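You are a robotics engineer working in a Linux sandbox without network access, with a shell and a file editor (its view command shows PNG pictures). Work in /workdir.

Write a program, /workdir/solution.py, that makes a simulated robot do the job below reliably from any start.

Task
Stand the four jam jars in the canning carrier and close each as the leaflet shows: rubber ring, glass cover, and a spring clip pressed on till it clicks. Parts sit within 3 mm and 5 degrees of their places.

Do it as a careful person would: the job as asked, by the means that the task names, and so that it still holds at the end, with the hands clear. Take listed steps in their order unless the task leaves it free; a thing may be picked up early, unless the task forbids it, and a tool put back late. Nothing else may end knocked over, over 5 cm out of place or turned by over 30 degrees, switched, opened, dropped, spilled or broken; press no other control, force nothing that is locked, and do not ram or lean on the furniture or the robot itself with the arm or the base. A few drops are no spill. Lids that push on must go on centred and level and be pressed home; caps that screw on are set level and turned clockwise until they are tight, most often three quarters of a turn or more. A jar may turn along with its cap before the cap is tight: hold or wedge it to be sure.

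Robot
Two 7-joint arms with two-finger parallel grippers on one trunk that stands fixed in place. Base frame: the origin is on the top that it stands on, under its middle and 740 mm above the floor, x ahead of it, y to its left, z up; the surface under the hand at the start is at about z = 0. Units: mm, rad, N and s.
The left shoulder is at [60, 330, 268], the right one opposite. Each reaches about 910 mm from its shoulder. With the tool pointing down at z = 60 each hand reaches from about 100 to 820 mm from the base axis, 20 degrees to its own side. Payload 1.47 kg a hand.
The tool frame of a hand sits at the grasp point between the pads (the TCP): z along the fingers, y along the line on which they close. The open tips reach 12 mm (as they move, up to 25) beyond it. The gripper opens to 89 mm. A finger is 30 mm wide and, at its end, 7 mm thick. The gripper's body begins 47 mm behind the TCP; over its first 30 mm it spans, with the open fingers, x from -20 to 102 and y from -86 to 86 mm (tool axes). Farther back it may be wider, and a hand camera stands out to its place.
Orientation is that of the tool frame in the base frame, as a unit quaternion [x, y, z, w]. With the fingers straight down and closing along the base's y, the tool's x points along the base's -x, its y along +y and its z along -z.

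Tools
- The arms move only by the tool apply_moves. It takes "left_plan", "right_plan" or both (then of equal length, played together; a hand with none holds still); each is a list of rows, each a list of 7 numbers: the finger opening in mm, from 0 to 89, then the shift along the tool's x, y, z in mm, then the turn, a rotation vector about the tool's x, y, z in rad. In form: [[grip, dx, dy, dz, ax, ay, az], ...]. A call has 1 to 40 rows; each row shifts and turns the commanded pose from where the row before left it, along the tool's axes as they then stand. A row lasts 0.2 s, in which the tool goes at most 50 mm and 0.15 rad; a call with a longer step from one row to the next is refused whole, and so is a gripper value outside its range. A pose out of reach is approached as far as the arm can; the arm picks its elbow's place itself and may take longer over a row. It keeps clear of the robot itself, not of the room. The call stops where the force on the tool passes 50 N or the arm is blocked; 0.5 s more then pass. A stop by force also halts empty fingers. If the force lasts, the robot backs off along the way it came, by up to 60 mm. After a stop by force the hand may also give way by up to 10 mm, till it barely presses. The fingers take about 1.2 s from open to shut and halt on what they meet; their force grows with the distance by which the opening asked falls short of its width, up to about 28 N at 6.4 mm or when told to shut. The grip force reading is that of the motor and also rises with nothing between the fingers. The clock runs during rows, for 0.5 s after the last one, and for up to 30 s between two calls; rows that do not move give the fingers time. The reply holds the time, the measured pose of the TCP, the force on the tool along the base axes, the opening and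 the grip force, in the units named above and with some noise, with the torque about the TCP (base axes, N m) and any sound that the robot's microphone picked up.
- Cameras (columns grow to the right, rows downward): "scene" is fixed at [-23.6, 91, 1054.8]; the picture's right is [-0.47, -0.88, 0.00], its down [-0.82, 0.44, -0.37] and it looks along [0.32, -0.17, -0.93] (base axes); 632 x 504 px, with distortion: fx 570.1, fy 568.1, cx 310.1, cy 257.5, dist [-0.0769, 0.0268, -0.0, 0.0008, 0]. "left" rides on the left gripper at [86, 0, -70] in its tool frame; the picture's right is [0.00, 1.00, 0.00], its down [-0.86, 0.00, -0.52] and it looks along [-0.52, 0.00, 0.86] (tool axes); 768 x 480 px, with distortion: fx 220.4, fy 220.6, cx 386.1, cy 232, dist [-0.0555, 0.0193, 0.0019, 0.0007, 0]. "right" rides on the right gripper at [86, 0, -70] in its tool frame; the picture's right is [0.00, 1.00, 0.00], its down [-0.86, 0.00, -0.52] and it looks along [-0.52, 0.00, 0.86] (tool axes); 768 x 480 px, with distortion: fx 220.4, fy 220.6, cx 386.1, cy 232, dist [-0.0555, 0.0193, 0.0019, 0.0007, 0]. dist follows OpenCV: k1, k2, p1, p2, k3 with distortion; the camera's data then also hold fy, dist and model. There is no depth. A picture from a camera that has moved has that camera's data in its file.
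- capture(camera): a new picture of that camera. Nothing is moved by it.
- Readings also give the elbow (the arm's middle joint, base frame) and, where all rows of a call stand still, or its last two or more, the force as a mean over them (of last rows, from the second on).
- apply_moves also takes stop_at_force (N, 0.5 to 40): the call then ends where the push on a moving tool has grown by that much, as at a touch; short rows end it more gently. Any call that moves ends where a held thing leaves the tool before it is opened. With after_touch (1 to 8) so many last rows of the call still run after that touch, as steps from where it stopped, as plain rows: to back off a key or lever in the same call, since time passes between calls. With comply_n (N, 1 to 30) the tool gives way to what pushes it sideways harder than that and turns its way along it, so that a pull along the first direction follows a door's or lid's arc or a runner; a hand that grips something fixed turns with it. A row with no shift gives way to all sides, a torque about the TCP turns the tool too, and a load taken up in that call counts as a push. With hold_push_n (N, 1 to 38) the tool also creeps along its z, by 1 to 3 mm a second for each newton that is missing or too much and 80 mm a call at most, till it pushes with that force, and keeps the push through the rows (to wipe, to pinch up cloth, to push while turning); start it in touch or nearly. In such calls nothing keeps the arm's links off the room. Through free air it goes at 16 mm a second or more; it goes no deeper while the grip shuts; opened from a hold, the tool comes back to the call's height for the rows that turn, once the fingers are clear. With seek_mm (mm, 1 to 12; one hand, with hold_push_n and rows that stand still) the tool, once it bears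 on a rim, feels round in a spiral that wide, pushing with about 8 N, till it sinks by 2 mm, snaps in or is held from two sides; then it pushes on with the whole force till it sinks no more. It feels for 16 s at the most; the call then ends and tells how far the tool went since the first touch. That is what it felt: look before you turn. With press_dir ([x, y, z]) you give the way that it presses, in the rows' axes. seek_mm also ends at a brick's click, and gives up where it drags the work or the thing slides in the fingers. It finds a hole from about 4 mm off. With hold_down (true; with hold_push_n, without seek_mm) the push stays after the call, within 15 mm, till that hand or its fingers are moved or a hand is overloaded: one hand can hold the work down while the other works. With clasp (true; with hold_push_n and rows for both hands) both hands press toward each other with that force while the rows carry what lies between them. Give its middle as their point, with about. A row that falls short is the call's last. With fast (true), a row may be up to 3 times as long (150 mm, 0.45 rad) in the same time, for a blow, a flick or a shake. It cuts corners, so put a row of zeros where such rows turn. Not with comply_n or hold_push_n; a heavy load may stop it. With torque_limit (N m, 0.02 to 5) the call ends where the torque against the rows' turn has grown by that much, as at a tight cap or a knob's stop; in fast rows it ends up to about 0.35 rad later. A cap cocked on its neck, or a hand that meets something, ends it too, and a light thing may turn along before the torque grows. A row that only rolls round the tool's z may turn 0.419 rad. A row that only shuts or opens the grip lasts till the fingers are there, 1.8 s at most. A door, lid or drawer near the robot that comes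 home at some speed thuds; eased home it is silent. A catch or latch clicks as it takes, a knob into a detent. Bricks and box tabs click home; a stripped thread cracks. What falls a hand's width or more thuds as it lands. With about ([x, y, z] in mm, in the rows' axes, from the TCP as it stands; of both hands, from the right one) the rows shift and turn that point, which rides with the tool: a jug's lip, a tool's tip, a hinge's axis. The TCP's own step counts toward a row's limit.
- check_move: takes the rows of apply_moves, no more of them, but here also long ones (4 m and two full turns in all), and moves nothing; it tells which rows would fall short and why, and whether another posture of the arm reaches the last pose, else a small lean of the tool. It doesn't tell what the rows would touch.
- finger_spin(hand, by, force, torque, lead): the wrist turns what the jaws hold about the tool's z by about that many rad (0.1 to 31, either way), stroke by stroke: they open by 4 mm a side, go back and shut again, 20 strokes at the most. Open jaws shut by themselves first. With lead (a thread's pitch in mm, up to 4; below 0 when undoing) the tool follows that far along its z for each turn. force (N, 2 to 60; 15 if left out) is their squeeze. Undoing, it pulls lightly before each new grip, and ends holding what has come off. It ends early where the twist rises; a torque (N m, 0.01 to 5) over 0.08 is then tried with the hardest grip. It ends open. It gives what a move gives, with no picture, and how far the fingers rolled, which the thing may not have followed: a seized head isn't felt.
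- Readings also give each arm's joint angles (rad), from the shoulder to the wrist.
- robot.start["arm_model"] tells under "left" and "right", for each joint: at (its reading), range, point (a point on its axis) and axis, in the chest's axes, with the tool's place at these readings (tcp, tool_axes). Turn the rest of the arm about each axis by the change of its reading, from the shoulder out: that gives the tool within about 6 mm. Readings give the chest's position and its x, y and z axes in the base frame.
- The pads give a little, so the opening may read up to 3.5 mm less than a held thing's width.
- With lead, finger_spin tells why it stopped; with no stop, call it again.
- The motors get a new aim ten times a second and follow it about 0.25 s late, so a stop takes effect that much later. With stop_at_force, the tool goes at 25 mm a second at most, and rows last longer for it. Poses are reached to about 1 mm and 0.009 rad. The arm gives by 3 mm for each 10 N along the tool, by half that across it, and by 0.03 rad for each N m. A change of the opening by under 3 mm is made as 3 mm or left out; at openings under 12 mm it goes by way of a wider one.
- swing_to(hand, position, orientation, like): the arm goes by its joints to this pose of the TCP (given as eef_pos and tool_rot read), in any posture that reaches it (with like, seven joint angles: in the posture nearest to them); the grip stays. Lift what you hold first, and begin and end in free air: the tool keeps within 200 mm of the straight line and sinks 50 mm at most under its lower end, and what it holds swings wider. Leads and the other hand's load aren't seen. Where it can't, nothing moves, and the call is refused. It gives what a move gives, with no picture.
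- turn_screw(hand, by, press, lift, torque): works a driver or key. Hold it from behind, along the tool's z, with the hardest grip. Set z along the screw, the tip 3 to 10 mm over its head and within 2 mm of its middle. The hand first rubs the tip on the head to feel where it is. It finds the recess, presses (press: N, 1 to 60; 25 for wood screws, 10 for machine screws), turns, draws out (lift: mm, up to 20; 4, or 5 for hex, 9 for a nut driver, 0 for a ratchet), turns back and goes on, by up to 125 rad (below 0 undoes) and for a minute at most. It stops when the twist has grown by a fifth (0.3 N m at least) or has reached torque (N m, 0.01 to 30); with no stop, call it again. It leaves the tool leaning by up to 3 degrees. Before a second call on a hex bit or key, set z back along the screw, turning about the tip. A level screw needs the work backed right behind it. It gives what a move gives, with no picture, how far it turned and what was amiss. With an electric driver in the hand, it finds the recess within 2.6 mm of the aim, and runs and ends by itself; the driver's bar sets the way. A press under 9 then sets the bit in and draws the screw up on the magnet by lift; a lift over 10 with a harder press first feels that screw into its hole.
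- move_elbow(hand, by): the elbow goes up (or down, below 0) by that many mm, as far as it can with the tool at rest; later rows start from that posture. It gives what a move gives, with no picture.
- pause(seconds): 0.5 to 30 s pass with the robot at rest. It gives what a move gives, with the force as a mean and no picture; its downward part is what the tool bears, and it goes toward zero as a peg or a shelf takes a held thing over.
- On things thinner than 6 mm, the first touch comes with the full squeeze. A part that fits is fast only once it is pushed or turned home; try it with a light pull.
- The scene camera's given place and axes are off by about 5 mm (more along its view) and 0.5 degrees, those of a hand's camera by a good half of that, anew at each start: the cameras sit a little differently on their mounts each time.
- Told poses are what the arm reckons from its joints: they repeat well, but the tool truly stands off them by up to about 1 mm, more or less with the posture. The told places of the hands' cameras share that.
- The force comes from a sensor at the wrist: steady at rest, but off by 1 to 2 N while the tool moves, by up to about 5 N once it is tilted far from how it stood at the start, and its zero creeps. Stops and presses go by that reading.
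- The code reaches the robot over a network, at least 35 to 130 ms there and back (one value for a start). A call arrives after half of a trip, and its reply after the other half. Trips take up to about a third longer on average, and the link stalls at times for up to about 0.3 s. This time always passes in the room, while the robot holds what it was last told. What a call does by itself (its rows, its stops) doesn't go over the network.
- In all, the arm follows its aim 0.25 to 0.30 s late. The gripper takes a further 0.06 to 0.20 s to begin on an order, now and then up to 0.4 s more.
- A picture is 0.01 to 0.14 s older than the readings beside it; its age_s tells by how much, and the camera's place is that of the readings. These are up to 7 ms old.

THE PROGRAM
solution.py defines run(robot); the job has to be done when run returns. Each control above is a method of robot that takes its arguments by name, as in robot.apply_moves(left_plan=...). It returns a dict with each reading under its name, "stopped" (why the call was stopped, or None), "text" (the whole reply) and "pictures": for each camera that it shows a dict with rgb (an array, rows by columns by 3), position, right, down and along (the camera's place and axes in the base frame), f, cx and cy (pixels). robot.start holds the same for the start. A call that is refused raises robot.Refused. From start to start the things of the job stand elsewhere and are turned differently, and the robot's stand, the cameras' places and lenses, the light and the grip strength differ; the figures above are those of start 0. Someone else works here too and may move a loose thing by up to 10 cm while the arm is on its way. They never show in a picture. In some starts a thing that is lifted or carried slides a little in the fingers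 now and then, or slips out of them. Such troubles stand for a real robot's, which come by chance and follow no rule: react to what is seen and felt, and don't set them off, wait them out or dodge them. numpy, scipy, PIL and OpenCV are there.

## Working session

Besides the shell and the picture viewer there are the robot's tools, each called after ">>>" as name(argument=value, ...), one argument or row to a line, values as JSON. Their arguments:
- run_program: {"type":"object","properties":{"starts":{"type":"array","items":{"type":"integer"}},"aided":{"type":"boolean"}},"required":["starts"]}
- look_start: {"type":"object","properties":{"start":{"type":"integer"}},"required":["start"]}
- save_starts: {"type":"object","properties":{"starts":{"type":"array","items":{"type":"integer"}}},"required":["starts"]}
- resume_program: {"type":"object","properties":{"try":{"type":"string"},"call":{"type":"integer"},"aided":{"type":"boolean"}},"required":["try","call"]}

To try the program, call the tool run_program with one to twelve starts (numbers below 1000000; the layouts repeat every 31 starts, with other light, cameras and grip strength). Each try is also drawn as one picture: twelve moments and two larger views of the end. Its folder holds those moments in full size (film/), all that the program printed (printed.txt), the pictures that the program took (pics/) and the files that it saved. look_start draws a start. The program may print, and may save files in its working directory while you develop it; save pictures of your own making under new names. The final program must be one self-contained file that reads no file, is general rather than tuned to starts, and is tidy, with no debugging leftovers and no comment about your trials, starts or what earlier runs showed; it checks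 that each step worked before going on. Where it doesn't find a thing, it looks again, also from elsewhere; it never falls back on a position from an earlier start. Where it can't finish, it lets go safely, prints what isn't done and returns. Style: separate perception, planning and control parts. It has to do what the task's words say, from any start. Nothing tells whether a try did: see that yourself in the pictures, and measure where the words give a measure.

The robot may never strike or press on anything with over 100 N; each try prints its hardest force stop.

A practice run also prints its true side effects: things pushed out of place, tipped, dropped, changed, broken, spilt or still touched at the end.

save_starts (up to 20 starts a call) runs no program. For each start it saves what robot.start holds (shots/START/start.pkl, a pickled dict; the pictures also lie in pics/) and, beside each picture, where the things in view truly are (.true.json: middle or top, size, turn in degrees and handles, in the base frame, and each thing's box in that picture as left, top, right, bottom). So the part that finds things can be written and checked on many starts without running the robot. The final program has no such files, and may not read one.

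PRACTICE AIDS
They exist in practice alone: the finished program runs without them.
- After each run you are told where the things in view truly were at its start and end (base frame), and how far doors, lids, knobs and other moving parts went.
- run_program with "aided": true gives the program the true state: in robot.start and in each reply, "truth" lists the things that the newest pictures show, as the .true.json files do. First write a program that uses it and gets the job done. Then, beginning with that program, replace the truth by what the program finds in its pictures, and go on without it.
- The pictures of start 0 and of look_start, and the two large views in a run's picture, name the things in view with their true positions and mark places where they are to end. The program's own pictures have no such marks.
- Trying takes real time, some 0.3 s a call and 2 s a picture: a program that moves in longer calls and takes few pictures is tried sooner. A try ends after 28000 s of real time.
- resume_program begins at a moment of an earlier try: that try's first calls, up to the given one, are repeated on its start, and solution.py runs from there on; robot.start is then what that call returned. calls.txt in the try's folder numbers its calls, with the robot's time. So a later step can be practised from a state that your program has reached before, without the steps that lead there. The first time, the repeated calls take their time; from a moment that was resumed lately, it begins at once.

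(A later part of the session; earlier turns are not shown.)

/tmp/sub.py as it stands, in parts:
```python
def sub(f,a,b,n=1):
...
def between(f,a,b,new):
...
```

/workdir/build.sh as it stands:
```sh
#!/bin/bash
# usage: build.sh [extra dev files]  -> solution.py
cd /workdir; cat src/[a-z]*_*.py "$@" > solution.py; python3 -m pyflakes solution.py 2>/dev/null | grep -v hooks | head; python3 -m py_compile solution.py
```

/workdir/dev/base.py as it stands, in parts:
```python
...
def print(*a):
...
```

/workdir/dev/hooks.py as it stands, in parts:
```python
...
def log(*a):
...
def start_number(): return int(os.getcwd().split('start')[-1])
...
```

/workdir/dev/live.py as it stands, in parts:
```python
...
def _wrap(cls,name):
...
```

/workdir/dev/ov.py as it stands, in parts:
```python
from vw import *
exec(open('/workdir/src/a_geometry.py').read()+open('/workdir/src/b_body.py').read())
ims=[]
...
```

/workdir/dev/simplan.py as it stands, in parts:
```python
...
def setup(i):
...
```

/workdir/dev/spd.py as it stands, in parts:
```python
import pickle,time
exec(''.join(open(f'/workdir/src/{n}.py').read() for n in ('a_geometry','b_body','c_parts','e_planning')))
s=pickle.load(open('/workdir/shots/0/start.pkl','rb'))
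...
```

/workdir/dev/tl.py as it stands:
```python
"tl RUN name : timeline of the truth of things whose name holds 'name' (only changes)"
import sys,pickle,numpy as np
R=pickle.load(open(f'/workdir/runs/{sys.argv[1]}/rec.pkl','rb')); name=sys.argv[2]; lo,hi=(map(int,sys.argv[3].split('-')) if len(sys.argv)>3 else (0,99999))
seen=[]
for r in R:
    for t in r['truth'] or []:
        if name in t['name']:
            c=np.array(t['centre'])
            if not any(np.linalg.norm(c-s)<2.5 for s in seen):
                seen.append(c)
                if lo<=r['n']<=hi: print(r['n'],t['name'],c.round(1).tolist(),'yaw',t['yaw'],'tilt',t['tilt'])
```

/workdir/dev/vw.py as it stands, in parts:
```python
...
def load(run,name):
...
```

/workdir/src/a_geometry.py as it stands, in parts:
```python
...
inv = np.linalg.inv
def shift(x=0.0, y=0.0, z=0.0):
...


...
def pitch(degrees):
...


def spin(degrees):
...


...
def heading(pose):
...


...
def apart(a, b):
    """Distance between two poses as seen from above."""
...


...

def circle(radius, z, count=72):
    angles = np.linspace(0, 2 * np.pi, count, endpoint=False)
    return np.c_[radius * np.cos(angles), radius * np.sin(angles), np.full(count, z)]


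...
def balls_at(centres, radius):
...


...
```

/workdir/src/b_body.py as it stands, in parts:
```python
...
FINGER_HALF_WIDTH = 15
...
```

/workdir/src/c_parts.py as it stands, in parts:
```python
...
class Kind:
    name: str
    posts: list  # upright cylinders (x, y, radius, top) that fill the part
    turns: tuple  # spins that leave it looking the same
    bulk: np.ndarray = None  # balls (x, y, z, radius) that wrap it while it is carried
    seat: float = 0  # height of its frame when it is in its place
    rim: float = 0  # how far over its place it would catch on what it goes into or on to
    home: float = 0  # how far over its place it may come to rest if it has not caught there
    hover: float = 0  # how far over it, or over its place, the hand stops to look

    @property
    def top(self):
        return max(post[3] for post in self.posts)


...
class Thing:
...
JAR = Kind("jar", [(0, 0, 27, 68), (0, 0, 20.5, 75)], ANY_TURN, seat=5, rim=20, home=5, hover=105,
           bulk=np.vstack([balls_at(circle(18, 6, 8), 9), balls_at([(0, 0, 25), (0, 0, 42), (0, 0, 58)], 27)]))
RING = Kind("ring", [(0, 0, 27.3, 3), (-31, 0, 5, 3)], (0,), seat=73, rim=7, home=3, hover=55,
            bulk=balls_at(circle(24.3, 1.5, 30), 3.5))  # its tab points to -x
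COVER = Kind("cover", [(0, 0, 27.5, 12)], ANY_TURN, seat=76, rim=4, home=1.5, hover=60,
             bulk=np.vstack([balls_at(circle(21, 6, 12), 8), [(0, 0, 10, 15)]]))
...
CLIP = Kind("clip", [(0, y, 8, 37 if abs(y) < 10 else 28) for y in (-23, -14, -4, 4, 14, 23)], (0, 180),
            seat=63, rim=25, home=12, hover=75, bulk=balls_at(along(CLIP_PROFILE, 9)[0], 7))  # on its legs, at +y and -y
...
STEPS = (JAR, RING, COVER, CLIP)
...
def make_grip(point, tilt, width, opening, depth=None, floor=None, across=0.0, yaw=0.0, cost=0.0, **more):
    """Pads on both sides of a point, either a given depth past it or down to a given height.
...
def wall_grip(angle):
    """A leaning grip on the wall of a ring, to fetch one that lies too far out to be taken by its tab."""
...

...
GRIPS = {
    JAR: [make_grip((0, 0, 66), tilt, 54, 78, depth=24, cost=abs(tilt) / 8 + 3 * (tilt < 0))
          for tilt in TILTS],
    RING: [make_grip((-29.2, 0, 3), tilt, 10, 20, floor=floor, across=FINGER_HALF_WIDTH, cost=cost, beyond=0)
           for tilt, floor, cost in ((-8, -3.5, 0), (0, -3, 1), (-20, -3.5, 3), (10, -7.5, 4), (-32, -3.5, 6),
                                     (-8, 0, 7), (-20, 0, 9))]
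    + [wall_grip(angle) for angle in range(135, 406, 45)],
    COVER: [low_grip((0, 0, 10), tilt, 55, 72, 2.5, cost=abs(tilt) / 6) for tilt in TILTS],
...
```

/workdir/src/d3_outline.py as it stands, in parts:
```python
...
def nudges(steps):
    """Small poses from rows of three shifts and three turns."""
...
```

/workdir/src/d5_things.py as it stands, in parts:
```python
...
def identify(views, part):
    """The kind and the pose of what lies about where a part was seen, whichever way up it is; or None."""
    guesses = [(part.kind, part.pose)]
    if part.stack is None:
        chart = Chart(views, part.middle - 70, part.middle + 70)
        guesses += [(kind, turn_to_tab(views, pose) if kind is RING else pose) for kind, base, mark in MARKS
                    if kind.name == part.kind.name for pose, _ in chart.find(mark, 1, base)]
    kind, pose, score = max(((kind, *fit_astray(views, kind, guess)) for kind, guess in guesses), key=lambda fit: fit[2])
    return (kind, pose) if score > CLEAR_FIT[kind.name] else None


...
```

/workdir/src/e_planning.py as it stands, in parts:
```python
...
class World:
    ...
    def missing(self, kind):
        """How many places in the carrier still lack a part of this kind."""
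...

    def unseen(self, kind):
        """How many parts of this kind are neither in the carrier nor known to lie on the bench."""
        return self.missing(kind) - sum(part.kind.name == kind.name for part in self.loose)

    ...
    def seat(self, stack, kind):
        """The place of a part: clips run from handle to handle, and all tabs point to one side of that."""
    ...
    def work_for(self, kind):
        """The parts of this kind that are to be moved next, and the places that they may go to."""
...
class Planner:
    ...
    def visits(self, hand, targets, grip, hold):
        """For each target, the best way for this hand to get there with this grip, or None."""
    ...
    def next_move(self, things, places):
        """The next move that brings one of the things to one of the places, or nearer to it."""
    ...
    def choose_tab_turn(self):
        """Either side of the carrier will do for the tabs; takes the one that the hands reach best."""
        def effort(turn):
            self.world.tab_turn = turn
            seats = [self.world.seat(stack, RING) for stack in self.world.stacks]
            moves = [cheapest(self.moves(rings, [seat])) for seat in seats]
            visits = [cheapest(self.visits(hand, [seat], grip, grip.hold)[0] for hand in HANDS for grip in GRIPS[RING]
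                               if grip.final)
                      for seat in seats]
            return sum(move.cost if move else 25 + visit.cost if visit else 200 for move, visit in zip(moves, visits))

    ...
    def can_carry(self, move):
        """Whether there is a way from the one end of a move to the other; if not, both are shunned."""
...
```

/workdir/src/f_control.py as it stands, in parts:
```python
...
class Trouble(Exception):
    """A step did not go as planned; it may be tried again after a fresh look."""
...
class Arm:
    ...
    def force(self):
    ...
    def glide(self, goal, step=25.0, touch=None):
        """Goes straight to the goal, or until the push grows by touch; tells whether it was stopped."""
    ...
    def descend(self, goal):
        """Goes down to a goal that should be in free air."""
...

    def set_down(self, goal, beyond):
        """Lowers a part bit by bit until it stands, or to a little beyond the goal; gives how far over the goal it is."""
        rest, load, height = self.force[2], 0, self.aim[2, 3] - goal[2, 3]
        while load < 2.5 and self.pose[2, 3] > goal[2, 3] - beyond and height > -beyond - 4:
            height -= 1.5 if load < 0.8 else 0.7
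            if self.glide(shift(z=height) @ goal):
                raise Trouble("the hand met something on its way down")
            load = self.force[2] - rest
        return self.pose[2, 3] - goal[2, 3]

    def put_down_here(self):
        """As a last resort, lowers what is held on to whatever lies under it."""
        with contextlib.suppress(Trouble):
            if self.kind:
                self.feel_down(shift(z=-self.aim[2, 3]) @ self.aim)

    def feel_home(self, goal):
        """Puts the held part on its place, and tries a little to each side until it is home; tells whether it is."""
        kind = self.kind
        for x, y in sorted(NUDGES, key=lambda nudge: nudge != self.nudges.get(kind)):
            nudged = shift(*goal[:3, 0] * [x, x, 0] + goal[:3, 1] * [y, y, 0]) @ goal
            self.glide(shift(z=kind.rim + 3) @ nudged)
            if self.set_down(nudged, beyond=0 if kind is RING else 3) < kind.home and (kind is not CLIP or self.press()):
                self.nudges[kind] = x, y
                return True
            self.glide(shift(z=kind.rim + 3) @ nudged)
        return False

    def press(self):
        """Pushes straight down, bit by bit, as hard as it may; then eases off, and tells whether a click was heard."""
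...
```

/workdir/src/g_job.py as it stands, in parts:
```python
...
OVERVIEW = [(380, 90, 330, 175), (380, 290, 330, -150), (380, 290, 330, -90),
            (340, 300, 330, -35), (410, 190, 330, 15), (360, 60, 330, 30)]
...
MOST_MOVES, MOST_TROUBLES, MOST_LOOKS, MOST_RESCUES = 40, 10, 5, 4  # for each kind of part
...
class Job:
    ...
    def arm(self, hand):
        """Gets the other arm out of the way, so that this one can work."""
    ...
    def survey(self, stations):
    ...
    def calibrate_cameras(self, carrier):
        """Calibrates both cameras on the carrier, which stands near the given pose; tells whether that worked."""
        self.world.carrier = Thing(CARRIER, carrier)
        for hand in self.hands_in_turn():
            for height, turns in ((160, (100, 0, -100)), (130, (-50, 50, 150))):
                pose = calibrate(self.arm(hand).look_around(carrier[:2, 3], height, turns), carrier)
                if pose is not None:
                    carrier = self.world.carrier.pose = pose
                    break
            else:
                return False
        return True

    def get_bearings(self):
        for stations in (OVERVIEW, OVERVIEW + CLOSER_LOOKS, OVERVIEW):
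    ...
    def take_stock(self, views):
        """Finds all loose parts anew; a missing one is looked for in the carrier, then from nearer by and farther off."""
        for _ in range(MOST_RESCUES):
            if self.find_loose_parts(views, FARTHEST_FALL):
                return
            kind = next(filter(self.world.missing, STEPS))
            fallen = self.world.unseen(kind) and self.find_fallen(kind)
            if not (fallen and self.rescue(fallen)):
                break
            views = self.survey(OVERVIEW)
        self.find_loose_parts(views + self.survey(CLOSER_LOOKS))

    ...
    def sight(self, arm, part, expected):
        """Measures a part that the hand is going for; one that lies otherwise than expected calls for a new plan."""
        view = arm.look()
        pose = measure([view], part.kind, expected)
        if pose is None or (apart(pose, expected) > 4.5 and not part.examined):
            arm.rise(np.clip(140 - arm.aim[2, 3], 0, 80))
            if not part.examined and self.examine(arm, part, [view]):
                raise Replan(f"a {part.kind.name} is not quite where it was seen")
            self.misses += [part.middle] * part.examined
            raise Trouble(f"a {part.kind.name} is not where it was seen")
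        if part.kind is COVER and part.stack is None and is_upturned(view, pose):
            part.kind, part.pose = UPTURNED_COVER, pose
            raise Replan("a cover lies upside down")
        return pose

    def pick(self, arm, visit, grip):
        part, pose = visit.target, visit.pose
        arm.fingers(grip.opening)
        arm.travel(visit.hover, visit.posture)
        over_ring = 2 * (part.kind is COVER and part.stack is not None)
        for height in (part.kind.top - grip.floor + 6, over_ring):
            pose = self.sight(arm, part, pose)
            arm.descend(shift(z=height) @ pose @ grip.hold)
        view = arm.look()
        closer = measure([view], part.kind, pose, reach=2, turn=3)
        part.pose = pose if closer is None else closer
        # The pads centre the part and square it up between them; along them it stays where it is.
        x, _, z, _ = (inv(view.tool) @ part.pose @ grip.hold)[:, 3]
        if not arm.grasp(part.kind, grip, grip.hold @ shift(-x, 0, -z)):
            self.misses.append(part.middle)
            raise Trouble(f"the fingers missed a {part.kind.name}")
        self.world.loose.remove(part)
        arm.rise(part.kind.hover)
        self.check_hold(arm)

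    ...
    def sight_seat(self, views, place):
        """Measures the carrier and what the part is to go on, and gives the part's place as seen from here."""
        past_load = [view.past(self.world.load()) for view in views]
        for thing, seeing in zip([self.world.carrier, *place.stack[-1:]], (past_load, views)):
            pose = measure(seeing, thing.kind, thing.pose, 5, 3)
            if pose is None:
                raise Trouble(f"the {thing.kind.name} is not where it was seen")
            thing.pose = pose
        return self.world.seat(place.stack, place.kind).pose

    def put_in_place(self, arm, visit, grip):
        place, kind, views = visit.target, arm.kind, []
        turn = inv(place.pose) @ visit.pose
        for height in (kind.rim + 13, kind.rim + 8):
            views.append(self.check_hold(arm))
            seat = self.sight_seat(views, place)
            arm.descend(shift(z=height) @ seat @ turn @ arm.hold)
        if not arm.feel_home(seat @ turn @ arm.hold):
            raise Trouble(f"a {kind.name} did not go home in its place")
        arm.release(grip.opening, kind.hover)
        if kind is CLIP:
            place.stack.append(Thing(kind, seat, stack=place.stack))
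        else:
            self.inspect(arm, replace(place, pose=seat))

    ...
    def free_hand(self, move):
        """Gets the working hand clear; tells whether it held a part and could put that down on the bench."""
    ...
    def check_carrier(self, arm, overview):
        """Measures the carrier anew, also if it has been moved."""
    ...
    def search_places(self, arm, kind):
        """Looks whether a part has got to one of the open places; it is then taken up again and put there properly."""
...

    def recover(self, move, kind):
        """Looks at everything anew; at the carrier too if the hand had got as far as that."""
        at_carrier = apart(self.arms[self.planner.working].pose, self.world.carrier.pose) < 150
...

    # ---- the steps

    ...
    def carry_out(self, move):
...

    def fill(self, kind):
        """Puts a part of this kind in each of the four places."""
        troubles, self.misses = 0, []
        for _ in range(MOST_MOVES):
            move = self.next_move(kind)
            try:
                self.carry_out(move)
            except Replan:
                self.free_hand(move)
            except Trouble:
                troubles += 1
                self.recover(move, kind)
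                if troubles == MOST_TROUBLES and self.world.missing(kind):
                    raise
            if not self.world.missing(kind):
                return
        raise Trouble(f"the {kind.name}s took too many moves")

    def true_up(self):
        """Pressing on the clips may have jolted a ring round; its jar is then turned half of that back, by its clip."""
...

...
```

```bash
cd /workdir; ./ov '027_start131' | cut -c1-500; ./lg 027_start131 150 175 150 | grep -v "^ \(wide\)"; python3 dev/tl.py 027_start131 jar; grep -c . /dev/null; for f in runs/0*/log.txt; do grep -H -B1 "TROUBLE a jar slipped" $f | head -1 | cut -c1-170; done; grep -h "TROUBLE a .* slipped out of" runs/02[2-7]*/log.txt | sort | uniq -c; ls -d runs/02[2-7]* | wc -l; python3 - <<'E'
import pickle
R=pickle.load(open('/workdir/runs/027_start131/rec.pkl','rb'))
print([t for t in R[-1]['truth'] if 'jar' in t['name']])
for r in R[20:30]: print(r['state']['left_wrist_torque'],r['state']['right_wrist_torque'],r['state']['left_contact_force'],r['state']['right_contact_force'],r['state']['left_grip_width'],r['state']['right_grip_width'])
E
```

```text
027_start131 ('846.8', '1627') jaL ok1.8 jaL <171 a jar slipped out of the fingers> <215 short> <289 ex jar[451,108]->nothing> <290 short> jaL jaL ok2.1 <454 NOMOVE []> <495 short> <551 short> <552 NOMOVE []> <594 short> <650 short> <651 NOMOVE []> <693 short> <749 short> <750 NOMOVE []> <751 no jar was found that can be brought to its > END

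107 a l [278.1,64.5,189.6] F [0.3,0,-0.5] w78.4 
108 cap
 see jar s 0.38 d [0.8,1.6,0] [0,0] err [-0.1,0.3,-0.5]
PLACED jar [0.75,1.6] 0.0
MOVE left jar [385,92,0] -> seat [171,60,5] tilt 0 w 54 cost 0.57 cpu 0.19
109 a l [278.1,64.5,189.6] F [0.3,0.1,-0.4] w78.4 
110 swing l [384.5,92.1,169.4] F [0.2,0.1,-0.3] w78.4 dq 0.06 
111 a l [384.5,92,169.5] F [0.1,0,-0.3] w78.4 
112 cap
 see jar s 0.39 d [0.8,0.5,0] [0,0] err [0.7,0.1,-0.5]
113 a l [386,91.3,103.4] F [0.2,0.1,0] w78.4   aim [0.3,-0.8,0.3] 0.12
114 cap
 see jar s 0.41 d [0.4,-0.9,0] [0,0] err [0.7,-0.9,-0.5]
115 a l [386,90.5,64.1] F [0.4,0,0.1] w78.4   aim [0.3,-0.6,0] 0.12
116 cap
 see jar s 0.42 d [-0.6,0.5,0] [0,0] err [0.4,-0.2,-0.5]
117 a l [386.1,90.6,64.1] F [0.9,0.3,0] w53.1 
GRASP True 53.1
118 a l [386.6,90.1,169.9] F [0,0.4,0] w42.3 STOP7
TROUBLE a jar slipped out of the fingers
119 a l [386.7,90.1,169.9] F [0.1,0.4,0] w78.4 
120 a l [386.7,90.1,169.9] F [0,0.5,0] w78.4   aim [0.1,0,0] 0.0
121 a l [386.7,90.1,169.9] F [0,0.5,0.1] w88.3 
6 fresh jam jar [340.0, 293.0, 38.0] yaw -89.0 tilt 0
6 fresh jam jar [377.0, 370.0, 38.0] yaw 73.0 tilt 0
6 fresh jam jar [385.0, 92.0, 38.0] yaw -83.0 tilt 0
6 fresh jam jar [524.0, 255.0, 38.0] yaw -106.0 tilt 0
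75 fresh jam jar [524.0, 255.0, 143.0] yaw -106.0 tilt 0
78 fresh jam jar [249.0, 29.0, 147.0] yaw -143.0 tilt 0
80 fresh jam jar [249.0, 30.0, 75.0] yaw -143.0 tilt 0
102 fresh jam jar [249.0, 30.0, 43.0] yaw -143.0 tilt 0
124 fresh jam jar [456.0, 118.0, 27.0] yaw -67.0 tilt 90
236 fresh jam jar [378.0, 370.0, 142.0] yaw 73.0 tilt 0
240 fresh jam jar [170.0, 60.0, 147.0] yaw 7.0 tilt 0
242 fresh jam jar [170.0, 62.0, 76.0] yaw 7.0 tilt 0
264 fresh jam jar [170.0, 61.0, 43.0] yaw 7.0 tilt 0
275 fresh jam jar [339.0, 293.0, 142.0] yaw -89.0 tilt 0
278 fresh jam jar [219.0, -49.0, 147.0] yaw 142.0 tilt 0
280 fresh jam jar [218.0, -50.0, 75.0] yaw 142.0 tilt 0
302 fresh jam jar [218.0, -50.0, 43.0] yaw 142.0 tilt 0
0
runs/022_start38/log.txt-74 apply l [524.7, 254.2, 126.9] F [0.0, 0.0, -0.3] w 42.0 0.0 t 113.4 194  STOP stopped in row 5 (left hand): the held thing left the tool; the 
runs/027_start131/log.txt-118 apply l [386.6, 90.1, 169.9] F [0.0, 0.4, 0.0] w 42.3 0.0 t 164.3 333  STOP stopped in row 7 (left hand): the held thing left the tool; the 
runs/027_start139/log.txt-110 apply l [441.7, 264.2, 155.4] F [-0.1, 0.0, -0.2] w 42.0 0.0 t 155.6 305  STOP stopped in row 8 (left hand): the held thing left the tool; t
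     22 TROUBLE a clip slipped out of the fingers
      4 TROUBLE a cover slipped out of the fingers
      3 TROUBLE a jar slipped out of the fingers
      2 TROUBLE a ring slipped out of the fingers
48
[{'name': 'fresh jam jar', 'centre': [218.0, -50.0, 43.0], 'size': [54.0, 54.0, 75.0], 'yaw': 142.0, 'tilt': 0, 'foot_top_z': [5.0, 80.0]}, {'name': 'fresh jam jar', 'centre': [170.0, 61.0, 43.0], 'size': [54.0, 54.0, 75.0], 'yaw': 7.0, 'tilt': 0, 'foot_top_z': [5.0, 80.0]}, {'name': 'fresh jam jar', 'centre': [456.0, 118.0, 27.0], 'size': [54.0, 54.0, 75.0], 'yaw': -67.0, 'tilt': 90, 'foot_top_z': [-8.0, 62.0]}, {'name': 'fresh jam jar', 'centre': [249.0, 30.0, 43.0], 'size': [54.0, 54.0, 75.0], 'yaw': -143.0, 'tilt': 0, 'foot_top_z': [5.0, 80.0]}]
[-0.04, 0.04, 0.01] [-0.01, -0.01, 0.01] [0.2, 0.2, -0.1] [-0.1, 0.1, 0.0] 78.0 88.8
[-0.04, -0.01, 0.01] [0.03, 0.01, 0.0] [0.0, 0.3, -2.8] [0.1, -0.1, 0.1] 54.1 88.8
[-0.06, 0.0, 0.0] [-0.03, 0.02, 0.0] [0.0, 0.4, -2.9] [0.1, 0.2, 0.1] 54.1 88.8
[-0.03, 0.01, 0.0] [0.0, -0.01, 0.0] [0.2, 0.2, -2.6] [-0.1, 0.1, 0.3] 54.1 88.8
[-0.05, -0.06, 0.01] [-0.03, -0.06, 0.0] [-0.3, 0.3, -0.4] [-0.4, 0.2, 0.2] 78.4 88.8
[-0.05, 0.05, 0.01] [-0.03, -0.01, 0.0] [0.3, 0.3, -0.2] [-0.1, 0.3, 0.2] 78.4 88.8
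[0.0, 0.03, 0.0] [-0.03, 0.0, 0.0] [0.3, 0.0, -0.5] [0.0, 0.3, 0.4] 78.4 88.8
[0.0, 0.01, 0.0] [-0.04, -0.03, 0.0] [0.1, 0.0, -0.3] [-0.2, 0.4, 0.2] 78.4 88.8
[-0.02, 0.03, 0.0] [-0.03, -0.03, 0.01] [0.2, 0.1, 0.0] [-0.2, 0.2, 0.4] 78.4 88.8
[-0.01, 0.06, 0.0] [0.03, -0.03, 0.0] [0.4, 0.0, 0.1] [-0.2, -0.2, 0.4] 78.4 88.8
```

```bash
cd /workdir; for s in 139 140 150; do grep -h "TRUEUP\|^TAB\|^AFTER" runs/027_start$s/log.txt | cut -c1-330; grep -A60 TRUEUP runs/027_start$s/log.txt | grep -c "w 2[01]"; done; ls shots | wc -l; ls shots/0 shots/0/pics; ls pics | head -3; ls view | head -30
```

```text
TRUEUP want 79.49
TAB 78.1 was 78.43 truth 79.0
TAB 79.08 was 78.96 truth 79.0
TAB 77.74 was 78.18 truth 80.0
TAB 79.73 was 78.84 truth 79.0
AFTER [('ring', [382, -7], 79.0), ('ring', [483, 63], 80.0), ('ring', [468, -22], 79.0), ('ring', [397, 79], 81.0), ('clip', [382, -2], 80.0), ('clip', [398, 83], 80.0), ('clip', [468, -18], 79.0)]
4
TRUEUP want -43.14
TAB -41.56 was -42.44 truth -43.0
TAB -44.56 was -42.56 truth -44.0
TAB -41.89 was -41.34 truth -43.0
TAB -40.12 was -41.57 truth -41.0
AFTER [('ring', [572, -188], -43.0), ('ring', [448, -191], -43.0), ('ring', [511, -250], -42.0), ('ring', [508, -129], -44.0), ('clip', [512, -133], -44.0), ('clip', [515, -254], -45.0), ('clip', [452, -194], -44.0)]
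6
TRUEUP want 57.32
TAB 57.35 was 57.79 truth 58.0
TAB 56.36 was 56.58 truth 57.0
TAB 56.94 was 58.93 truth 59.0
TAB 56.3 was 58.85 truth 58.0
AFTER [('ring', [237, 196], 59.0), ('ring', [263, 76], 57.0), ('ring', [311, 149], 58.0), ('ring', [192, 123], 59.0), ('clip', [266, 80], 58.0), ('clip', [194, 127], 58.0), ('clip', [313, 154], 58.0)]
4
40
shots/0:
pics
start.pkl

shots/0/pics:
000_left.json
000_left.png
000_left.true.json
000_right.json
000_right.png
000_right.true.json
000_scene.json
000_scene.png
000_scene.true.json
a.png
b.png
c.png
m0.png
m12.png
m18.png
m24.png
m30.png
m6.png
```

```bash
cd /workdir; for f in runs/02[2-7]*/log.txt; do grep -h "^TROUBLE" $f | cut -c9-60 | sort -u; done | sort | uniq -c | sort -rn; grep -l "TROUBLE the [a-z]* is not where" runs/02[2-7]*/log.txt; cat dev/simplan.py | head -60
```

```text
     14 a clip slipped out of the fingers
     11 a jar is not where it was seen
      8 a jar is not quite where it was seen
      6 no clip was found that can be brought to its place
      5 no ring was found that can be brought to its place
      4 the fingers missed a clip
      4 the arm refused a swing (it found no way there; noth
      4 the arm fell short of its goal
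      4 a ring slipped out (dropped)
      4 a ring is not quite where it was seen
      4 a cover slipped out of the fingers
      4 a clip is not quite where it was seen
      3 no cover was found that can be brought to its place
      3 a jar slipped out of the fingers
      3 a clip slipped out (dropped)
      3 a clip is not where it was seen
      2 the hand met something on its way down
      2 no jar was found that can be brought to its place
      2 a ring slipped out of the fingers
      2 a cover slipped out (dropped)
      2 a cover lies upside down
      2 a cover is not where it was seen
      1 the rings took too many moves
      1 the ring is not where it was seen
      1 the jars took too many moves
      1 the fingers missed a ring
      1 the cover is not where it was seen
      1 a ring is not where it was seen
      1 a ring is not in its place
      1 a ring did not go home in its place
      1 a cover is not quite where it was seen
runs/026_start122/log.txt
runs/027_start153/log.txt
"offline planning of whole jobs on the true layouts"
exec(open('/workdir/dev/env.py').read())
from truth import truth
def setup(i):
    s=pickle.load(open(f'/workdir/shots/{i}/start.pkl','rb'))
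    T=[from_truth(t) for t in truth(i)]; w=World(); p=Planner(s,w)
    w.rack=[Thing(RACK,t.pose@shift(z=-15)) for t in T if t.kind is RING]; w.carrier=[t for t in T if t.kind is CARRIER][0]; w.loose=[t for t in T if t.kind is not CARRIER]
    w.room=HullRoom(T); w.on_bench+=[t.middle for t in T]
    for k in STEPS:
        for _ in range(w.unseen(k)): w.loose.append(Thing({CLIP:LYING_CLIP}.get(k,k),shift(*p.free_spots()[3])))
    for h in HANDS: p.rest(h,p.parking[h][1])
    return s,w,p
if __name__=='__main__':
  for i in map(int,sys.argv[1:]):
    s,w,p=setup(i); t0=time.process_time(); out=[]
    cur={h:p.parking[h][1] for h in HANDS}
    for lev,kind in enumerate(STEPS):
        if kind is RING: p.choose_tab_turn()
        for it in range(14):
            if not w.missing(kind): break
            things,seats=w.work_for(kind); m=(None if any(w.stacks) else p.early_move()) or p.next_move(things,seats)
            while m and not p.can_carry(m): out.append('x'); m=p.next_move(things,seats)
            p.shunned.clear()
            if m is None:
                out.append(f'{kind.name}:FAIL'+str([t.pose[:2,3].round().tolist() for t in things])); w.loose=[t for t in w.loose if t not in things]
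                [st.append(w.seat(st,kind)) for st in w.stacks if len(st)==lev]; break
            h=p.working=m.hand; o=other(h)
            r0=p.route(o,cur[o],p.parking[o][1],60); cur[o]=p.parking[o][1]
            r1=p.route(h,cur[h],m.pick.posture,m.grip.opening)
            r2=p.route(h,m.pick.posture,m.place.posture,m.grip.width,m.pick.target.kind,m.grip.hold); w.loose.remove(m.pick.target); cur[h]=m.place.posture
            st=m.place.target.stack; (w.loose if st is None else st).append(Thing(m.place.target.kind,m.place.pose,stack=st))
            tilt=round(180-lean(m.grip.hold)); lee=min(p.leeway(h,np.array([v.posture,p.chains[h].solve((shift(z=-v.target.kind.hover)@v.hover)[None],v.posture[None])[0][0]]),m.grip.opening).min() for v in (m.pick,m.place))
            if lee<20 or any(r is None for r in (r0,r1,r2)) or m.cost>16 or (st is None and tilt<50):
                out.append(m.pick.target.kind.name[:2]+h[0].upper()+(str(tilt) if tilt else '')+('>' if st is None else '')+('w%d'%m.grip.width if m.grip.width<11 else '')+''.join('!' if r is None else '' for r in (r0,r1,r2))+('(lee%d)'%lee if lee<20 else '')+('c%d'%m.cost if m.cost>16 else ''))
    print(i,' '.join(out),round(time.process_time()-t0),flush=True)
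```

```bash
cd /workdir; rm -f dev/force_true_up; cat > dev/simring.py <<'E'
"offline planning of the ring step on the true layouts"
exec(open('/workdir/dev/simplan.py').read().split("if __name__")[0])
for i in map(int,sys.argv[1:]):
    s,w,p=setup(i); out=[]
    w.loose=[t for t in w.loose if t.kind is not JAR]
    for st in w.stacks: st.append(w.seat(st,JAR))
    p.choose_tab_turn()
    for it in range(12):
        if not w.missing(RING): break
        things,seats=w.work_for(RING); m=p.next_move(things,seats)
        while m and not p.can_carry(m): out.append('x'); m=p.next_move(things,seats)
        p.shunned.clear()
        if m is None: out.append('FAIL'); break
        p.working=m.hand; w.loose.remove(m.pick.target); st=m.place.target.stack; (w.loose if st is None else st).append(Thing(RING,m.place.pose,stack=st))
        t=m.grip.let_go@m.grip.hold
        out.append('%s%d%s(%d)'%(m.hand[0],np.degrees(np.arcsin(t[0,2])).round() if m.grip.final else 99,'>'*(st is None),m.cost))
    print(i,' '.join(out),flush=True)
E
(python3 dev/simring.py $(seq 0 15) > /tmp/a0.txt &  python3 dev/simring.py $(seq 16 30) > /tmp/a1.txt; wait); cat /tmp/a0.txt /tmp/a1.txt > /tmp/ring_old.txt
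cat > /tmp/ed.py <<'E'
exec(open('/workdir/dev/sub.py').read())
sub('c_parts','''    hover: float = 0  # how far over it, or over its place, the hand stops to look
''','''    hover: float = 0  # how far over it, or over its place, the hand stops to look
    lead: tuple = ((0,), (0,))  # heights over its place, and how far ahead of it the hand is as it comes down past them
''')
sub('c_parts','''RING = Kind("ring", [(0, 0, 27.3, 3), (-31, 0, 5, 3)], (0,), seat=73, rim=7, home=3, hover=55,
            bulk=balls_at(circle(24.3, 1.5, 30), 3.5))  # its tab points to -x
''','''# A ring's tab points to -x. Its far side is dipped behind the jar's neck and drawn back against it, which centres it.
RING = Kind("ring", [(0, 0, 27.3, 3), (-31, 0, 5, 3)], (0,), seat=73, rim=20, home=3, hover=60,
            lead=((8, 14.5, 17), (-1.2, 0.3, 3.8)), bulk=balls_at(circle(24.3, 1.5, 30), 3.5))
RING_DIPPED = shift(-31, 0, 1.5) @ pitch(14) @ shift(31, 0, -1.5)  # on landing it swivels back in the fingers
''')
between('c_parts','    RING: [make_grip((-29.2','    + [wall_grip(angle)','''    RING: [make_grip((-29.2, 0, 3), tilt, 10, 20, floor=floor, across=FINGER_HALF_WIDTH, cost=cost, beyond=0,
                     let_go=RING_DIPPED)
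           for tilt, floor, cost in ((4, -5, 0), (-6, -3.5, 2), (13, -9, 3), (-18, -3.5, 5), (0, 0, 7), (-8, 0, 8),
                                     (-20, 0, 10))]
''')
sub('e_planning','''self.visits(hand, [seat], grip, grip.hold)[0] for hand in HANDS for grip in GRIPS[RING]
                               if grip.final)''','''self.visits(hand, [seat], grip, grip.let_go @ grip.hold)[0]
                               for hand in HANDS for grip in GRIPS[RING] if grip.final)''')
E
cat dev/sub.py; python3 /tmp/ed.py; sed -n '/RING: \[make_grip/,/COVER: \[/p' src/c_parts.py
(python3 dev/simring.py $(seq 0 15) > /tmp/a0.txt &  python3 dev/simring.py $(seq 16 30) > /tmp/a1.txt; wait); cat /tmp/a0.txt /tmp/a1.txt | paste /tmp/ring_old.txt - | column -t -s$'\t'
```

```text
def sub(f,a,b,n=1):
    f=f if f.startswith(('/','dev','src')) else 'src/'+f
    s=open(f).read(); assert s.count(a)>=1,(f,a); open(f,'w').write(s.replace(a,b) if n==0 else s.replace(a,b,n))
def between(f,a,b,new):
    f=f if f.startswith(('/','dev','src')) else 'src/'+f
    s=open(f).read(); i=s.index(a); j=len(s) if b is None else s.index(b,i); open(f,'w').write(s[:i]+new+s[j:])
    RING: [make_grip((-29.2, 0, 3), tilt, 10, 20, floor=floor, across=FINGER_HALF_WIDTH, cost=cost, beyond=0)
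           for tilt, floor, cost in ((-8, -3.5, 0), (0, -3, 1), (-20, -3.5, 3), (10, -7.5, 4), (-32, -3.5, 6),
                                     (-8, 0, 7), (-20, 0, 9))]
    + [wall_grip(angle) for angle in range(135, 406, 45)],
    COVER: [low_grip((0, 0, 10), tilt, 55, 72, 2.5, cost=abs(tilt) / 6) for tilt in TILTS],Traceback (most recent call last):
  File "/tmp/ed.py", line 2, in <module>
    sub('c_parts','''    hover: float = 0  # how far over it, or over its place, the hand stops to look
    ~~~^^^^^^^^^^^^^^^^^^^^^^^^^^^^^^^^^^^^^^^^^^^^^^^^^^^^^^^^^^^^^^^^^^^^^^^^^^^^^^^^^^^^^^^^^^^^^^^^
    ''','''    hover: float = 0  # how far over it, or over its place, the hand stops to look
    ^^^^^^^^^^^^^^^^^^^^^^^^^^^^^^^^^^^^^^^^^^^^^^^^^^^^^^^^^^^^^^^^^^^^^^^^^^^^^^^^^^^^^^^^^
        lead: tuple = ((0,), (0,))  # heights over its place, and how far ahead of it the hand is as it comes down past them
        ^^^^^^^^^^^^^^^^^^^^^^^^^^^^^^^^^^^^^^^^^^^^^^^^^^^^^^^^^^^^^^^^^^^^^^^^^^^^^^^^^^^^^^^^^^^^^^^^^^^^^^^^^^^^^^^^^^^^
    ''')
    ^^^^
  File "<string>", line 3, in sub
FileNotFoundError: [Errno 2] No such file or directory: 'src/c_parts'
bash: column: command not found
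```

```bash
cd /workdir; sed -i "s#'src/'+f#'/workdir/src/'+f+'.py'*(not f.endswith('.py'))#" dev/sub.py; python3 /tmp/ed.py; 
(python3 dev/simring.py $(seq 0 15) > /tmp/a0.txt &  python3 dev/simring.py $(seq 16 30) > /tmp/a1.txt; wait); cat /tmp/a0.txt /tmp/a1.txt | cut -d' ' -f2- | paste -d'|' /tmp/ring_old.txt -
```

```text
0 r-20(8) r-20(7) r-8(2) r-8(2)|l-20(8) l-20(7) l-10(2) r-10(4)
1 r-20(8) r-20(7) r-8(2) r-8(2)|r-20(8) r-20(7) r-10(2) l-10(4)
2 l-20(9) l-20(8) l-8(2) l-8(2)|l-20(8) l-20(7) l-10(2) l-10(2)
3 r-20(9) r-20(8) r-8(2) r-8(2)|r-20(8) r-20(7) r-10(3) l-10(4)
4 r-20(8) r-20(7) r-8(2) r-8(2)|l-10(8) l-20(7) l-10(3) r-10(3)
5 r-20(8) r-20(7) r-8(2) r-8(2)|r-10(7) r-10(7) l-10(4) l-10(3)
6 r-20(9) r-20(8) r-8(3) r-32(10)|r-20(8) r-20(7) r-10(3) r-32(9)
7 r-20(8) r-20(7) r-8(4) l-8(4)|r-20(7) r-10(7) l-10(4) l-20(7)
8 r-20(9) r-20(8) r-8(2) r-8(2)|r-20(8) r-10(7) r-10(3) r-10(3)
9 r-20(9) r-20(8) r-8(3) r-32(9)|r-20(8) r-20(7) r-10(3) r-32(8)
10 r-20(8) r-20(7) r-8(2) r-8(2)|r-10(8) l-10(8) l-10(3) l-10(4)
11 r-20(8) r-20(7) r-8(2) r-8(2)|r-20(7) r-20(6) r-10(2) r-10(2)
12 r-20(9) r-8(8) r-8(3) r-8(3)|r-20(8) r-10(7) r-10(3) r-34>(22) r-14(9)
13 r-20(9) r-20(8) r-8(3) l-8(4)|r-20(8) l-10(8) l-20(5) l-10(3)
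14 r-20(9) r-20(8) r-8(3) r-8(2)|r-20(8) r-20(7) r-32(8) r-10(3)
15 r-20(8) r-20(7) r-8(2) r-8(2)|r-20(8) r-20(7) r-10(2) l-10(4)
16 r-8(10) r10(15) r99>(24) r-8(8) r99>(24) r-8(8)|r-10(8) r-10(8) r99>(24) r-14(8) r99>(24) r-14(8)
17 r-20(8) r-20(7) r-8(3) r-20(5)|r-20(8) l-20(10) l-10(3) r-34(14)
18 r-20(8) r-20(7) r-8(2) r-20(5)|r-10(8) l-10(8) r-10(4) r-20(7)
19 r-20(8) r-20(7) r-8(2) r-8(2)|r-20(8) r-20(7) l-10(5) r-10(3)
20 r-20(9) r-20(8) r-8(3) r-20(7)|r-20(8) r-20(7) r-10(3) r-20(6)
21 r-20(8) r-20(7) r-8(2) r-8(2)|l-10(8) l-10(7) l-10(3) l-10(4)
22 r-20(8) r-20(7) r-20(5) r-32(12)|r-20(7) r-20(6) r-20(4) r-32(11)
23 r-20(9) r-20(8) r-8(3) r-8(3)|r-10(8) r-20(7) r-10(3) r-10(3)
24 r-20(9) r-20(8) r-8(2) r-8(2)|r-20(8) r-20(7) r-10(3) l-10(4)
25 r-20(8) r-20(7) r-8(2) r-8(2)|r-10(8) r-10(7) l-10(4) l-10(3)
26 r-20(8) r-20(7) r-8(2) r-8(2)|r-20(7) r-20(6) r-10(2) r-10(2)
27 r-20(9) r-20(8) r-8(3) r-8(3)|r-20(8) r-20(7) l-10(4) l-10(3)
28 r-20(8) r-20(7) r-8(2) r-8(2)|r-20(7) r-20(6) r-10(2) r-10(3)
29 r-20(8) r-20(7) r-8(2) r-8(2)|r-20(7) r-10(7) r-10(2) l-10(4)
30 r-20(8) r-20(10) l-8(9) l99>(25) l-8(9)|l-10(8) l-32(12) l-20(10) l99>(25) l-14(9)
```

```bash
cd /workdir; cat > /tmp/ed.py <<'E'
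exec(open('/workdir/dev/sub.py').read())
sub('a_geometry','''def circle(radius''','''def beside(pose, x, y=0.0):
    """A pose moved on the level along its own x and y."""
    return shift(*spin(heading(pose))[:2, :2] @ (x, y)) @ pose


def circle(radius''')
between('f_control','    def set_down(','    def put_down_here','''    def set_down(self, goal, beyond, lead=Kind.lead):
        """Lowers a part bit by bit until it stands, or a little past the goal; gives how far over the goal it is."""
        rest, load, height, aside = self.force[2], 0, self.aim[2, 3] - goal[2, 3], np.zeros(2)
        while load < 2.5 and self.pose[2, 3] > goal[2, 3] - beyond and height > -beyond - 4:
            if load < 0.8:
                aside += 0.5 * ((self.aim - self.pose)[:2, 3] - aside)
            height -= 1.5 if load < 0.8 else 0.7
            if self.glide(shift(*aside, height) @ beside(goal, np.interp(height, *lead))):
                raise Trouble("the hand met something on its way down")
            load = self.force[2] - rest
        return self.pose[2, 3] - goal[2, 3]

''')
between('f_control','            nudged = shift(*goal','                self.nudges[kind] = x, y','''            nudged = beside(goal, x, y)
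            above = shift(z=kind.rim + 3) @ beside(nudged, kind.lead[1][-1])
            self.glide(above)
            if self.set_down(nudged, 3 * (kind is not RING), kind.lead) < kind.home and (kind is not CLIP or self.press()):
''')
sub('f_control','''                return True
            self.glide(shift(z=kind.rim + 3) @ nudged)
''','''                return True
            self.glide(shift(z=kind.rim + 3) @ nudged)
''')
sub('f_control','''            above = shift(z=kind.rim + 3) @ beside(nudged, kind.lead[1][-1])
            self.glide(above)
''','''            self.glide(shift(z=kind.rim + 3) @ beside(nudged, kind.lead[1][-1]))
''')
sub('g_job','turn = inv(place.pose) @ visit.pose\n','turn = inv(place.pose) @ visit.pose @ grip.let_go\n')
between('g_job','        over_ring = 2','        # The pads centre','''        if part.stack is None:
            for height in (part.kind.top - grip.floor + 6, 0):
                pose = self.sight(arm, part, pose)
                arm.descend(shift(z=height) @ pose @ grip.hold)
        else:  # it has just been measured from several sides; a cover is taken high, so that its ring stays
            arm.descend(shift(z=2 * (part.kind is COVER)) @ pose @ grip.hold)
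''')
sub('g_job','if part.kind is COVER and part.stack is None and is_upturned','if part.kind is COVER and is_upturned')
sub('g_job','''            if pose is None:
                raise Trouble(f"the {thing.kind.name} is not where it was seen")
''','''            if pose is None:
                if thing in place.stack:
                    place.stack.pop()
                raise Trouble(f"the {thing.kind.name} is not where it was seen")
''')
sub('g_job','''            kind = next(filter(self.world.missing, STEPS))
''','''            kind = self.world.step()
''')
sub('e_planning','''    def unseen(self, kind):''','''    def step(self):
        """The kind of part whose turn it is, or None when all are in their places."""
        return next(filter(self.missing, STEPS), None)

    def unseen(self, kind):''')
between('g_job','    def recover(','    # ---- the steps','''    def recover(self, move):
        """Looks at everything anew; at the carrier too if the hand had got as far as that."""
        at_carrier = apart(self.arms[self.planner.working].pose, self.world.carrier.pose) < 150
        put_back = self.free_hand(move)
        views = self.survey(OVERVIEW)
        if at_carrier:
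            kind = self.world.step()
            self.check_carrier(self.arm(move.hand), views)
            if not put_back or kind.name != move.pick.target.kind.name:
                self.search_places(self.arm(move.hand), kind)
        self.take_stock(views)

''')
between('g_job','    def fill(','    def true_up','''    def fill(self, kind):
        """Puts a part of this kind in each of the four places; an earlier part that has come off is put back first."""
        troubles, self.misses = 0, []
        for _ in range(MOST_MOVES):
            move = self.next_move(self.world.step())
            try:
                self.carry_out(move)
            except Replan:
                self.free_hand(move)
            except Trouble:
                troubles += 1
                self.recover(move)
                if troubles == MOST_TROUBLES:
                    raise
            if not self.world.missing(kind):
                return
        raise Trouble(f"the {kind.name}s took too many moves")

''')
E
python3 /tmp/ed.py; cat > dev/ex_ring.py <<'E'

# ---- ring insertion trials ----
_DICE=np.random.default_rng(start_number()); _N=[0]
@_wrap(Arm,'feel_home')
def _(old,arm,goal):
    if arm.kind is RING:
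        a=_DICE.uniform(0,6.283); r=_DICE.choice([0,1.5,2.2],p=[.2,.5,.3]); x,y=r*np.cos(a),r*np.sin(a); log('OFFSET %.1f %.1f'%(x,y)); goal=beside(goal,x,y); arm.nudges.clear()
    return old(arm,goal)
@_wrap(Job,'inspect')
def _(old,job,arm,place):
    old(job,arm,place)
    if place.kind is RING and len(place.stack)==2:
        _N[0]+=1
        if _N[0]%4: job.world.loose.append(place.stack.pop())
@_wrap(Job,'fill')
def _(old,job,kind):
    if kind is COVER: raise Trouble('enough')
    old(job,kind)
E
./build.sh dev/hooks.py dev/live.py dev/ex_ring.py; grep -n "misses" src/g_job.py | head -20
```

```text
24:        self.misses = []  # spots at which a part was looked for in vain
98:        return sum(np.linalg.norm(part.middle - spot) < 20 for spot in self.misses) < 2
139:            self.misses += [part.middle] * (2 if views else 1)
152:            self.misses += [part.middle] * part.examined
172:            self.misses.append(part.middle)
310:                self.misses += [part.middle] * 2
351:        troubles, self.misses = 0, []
```

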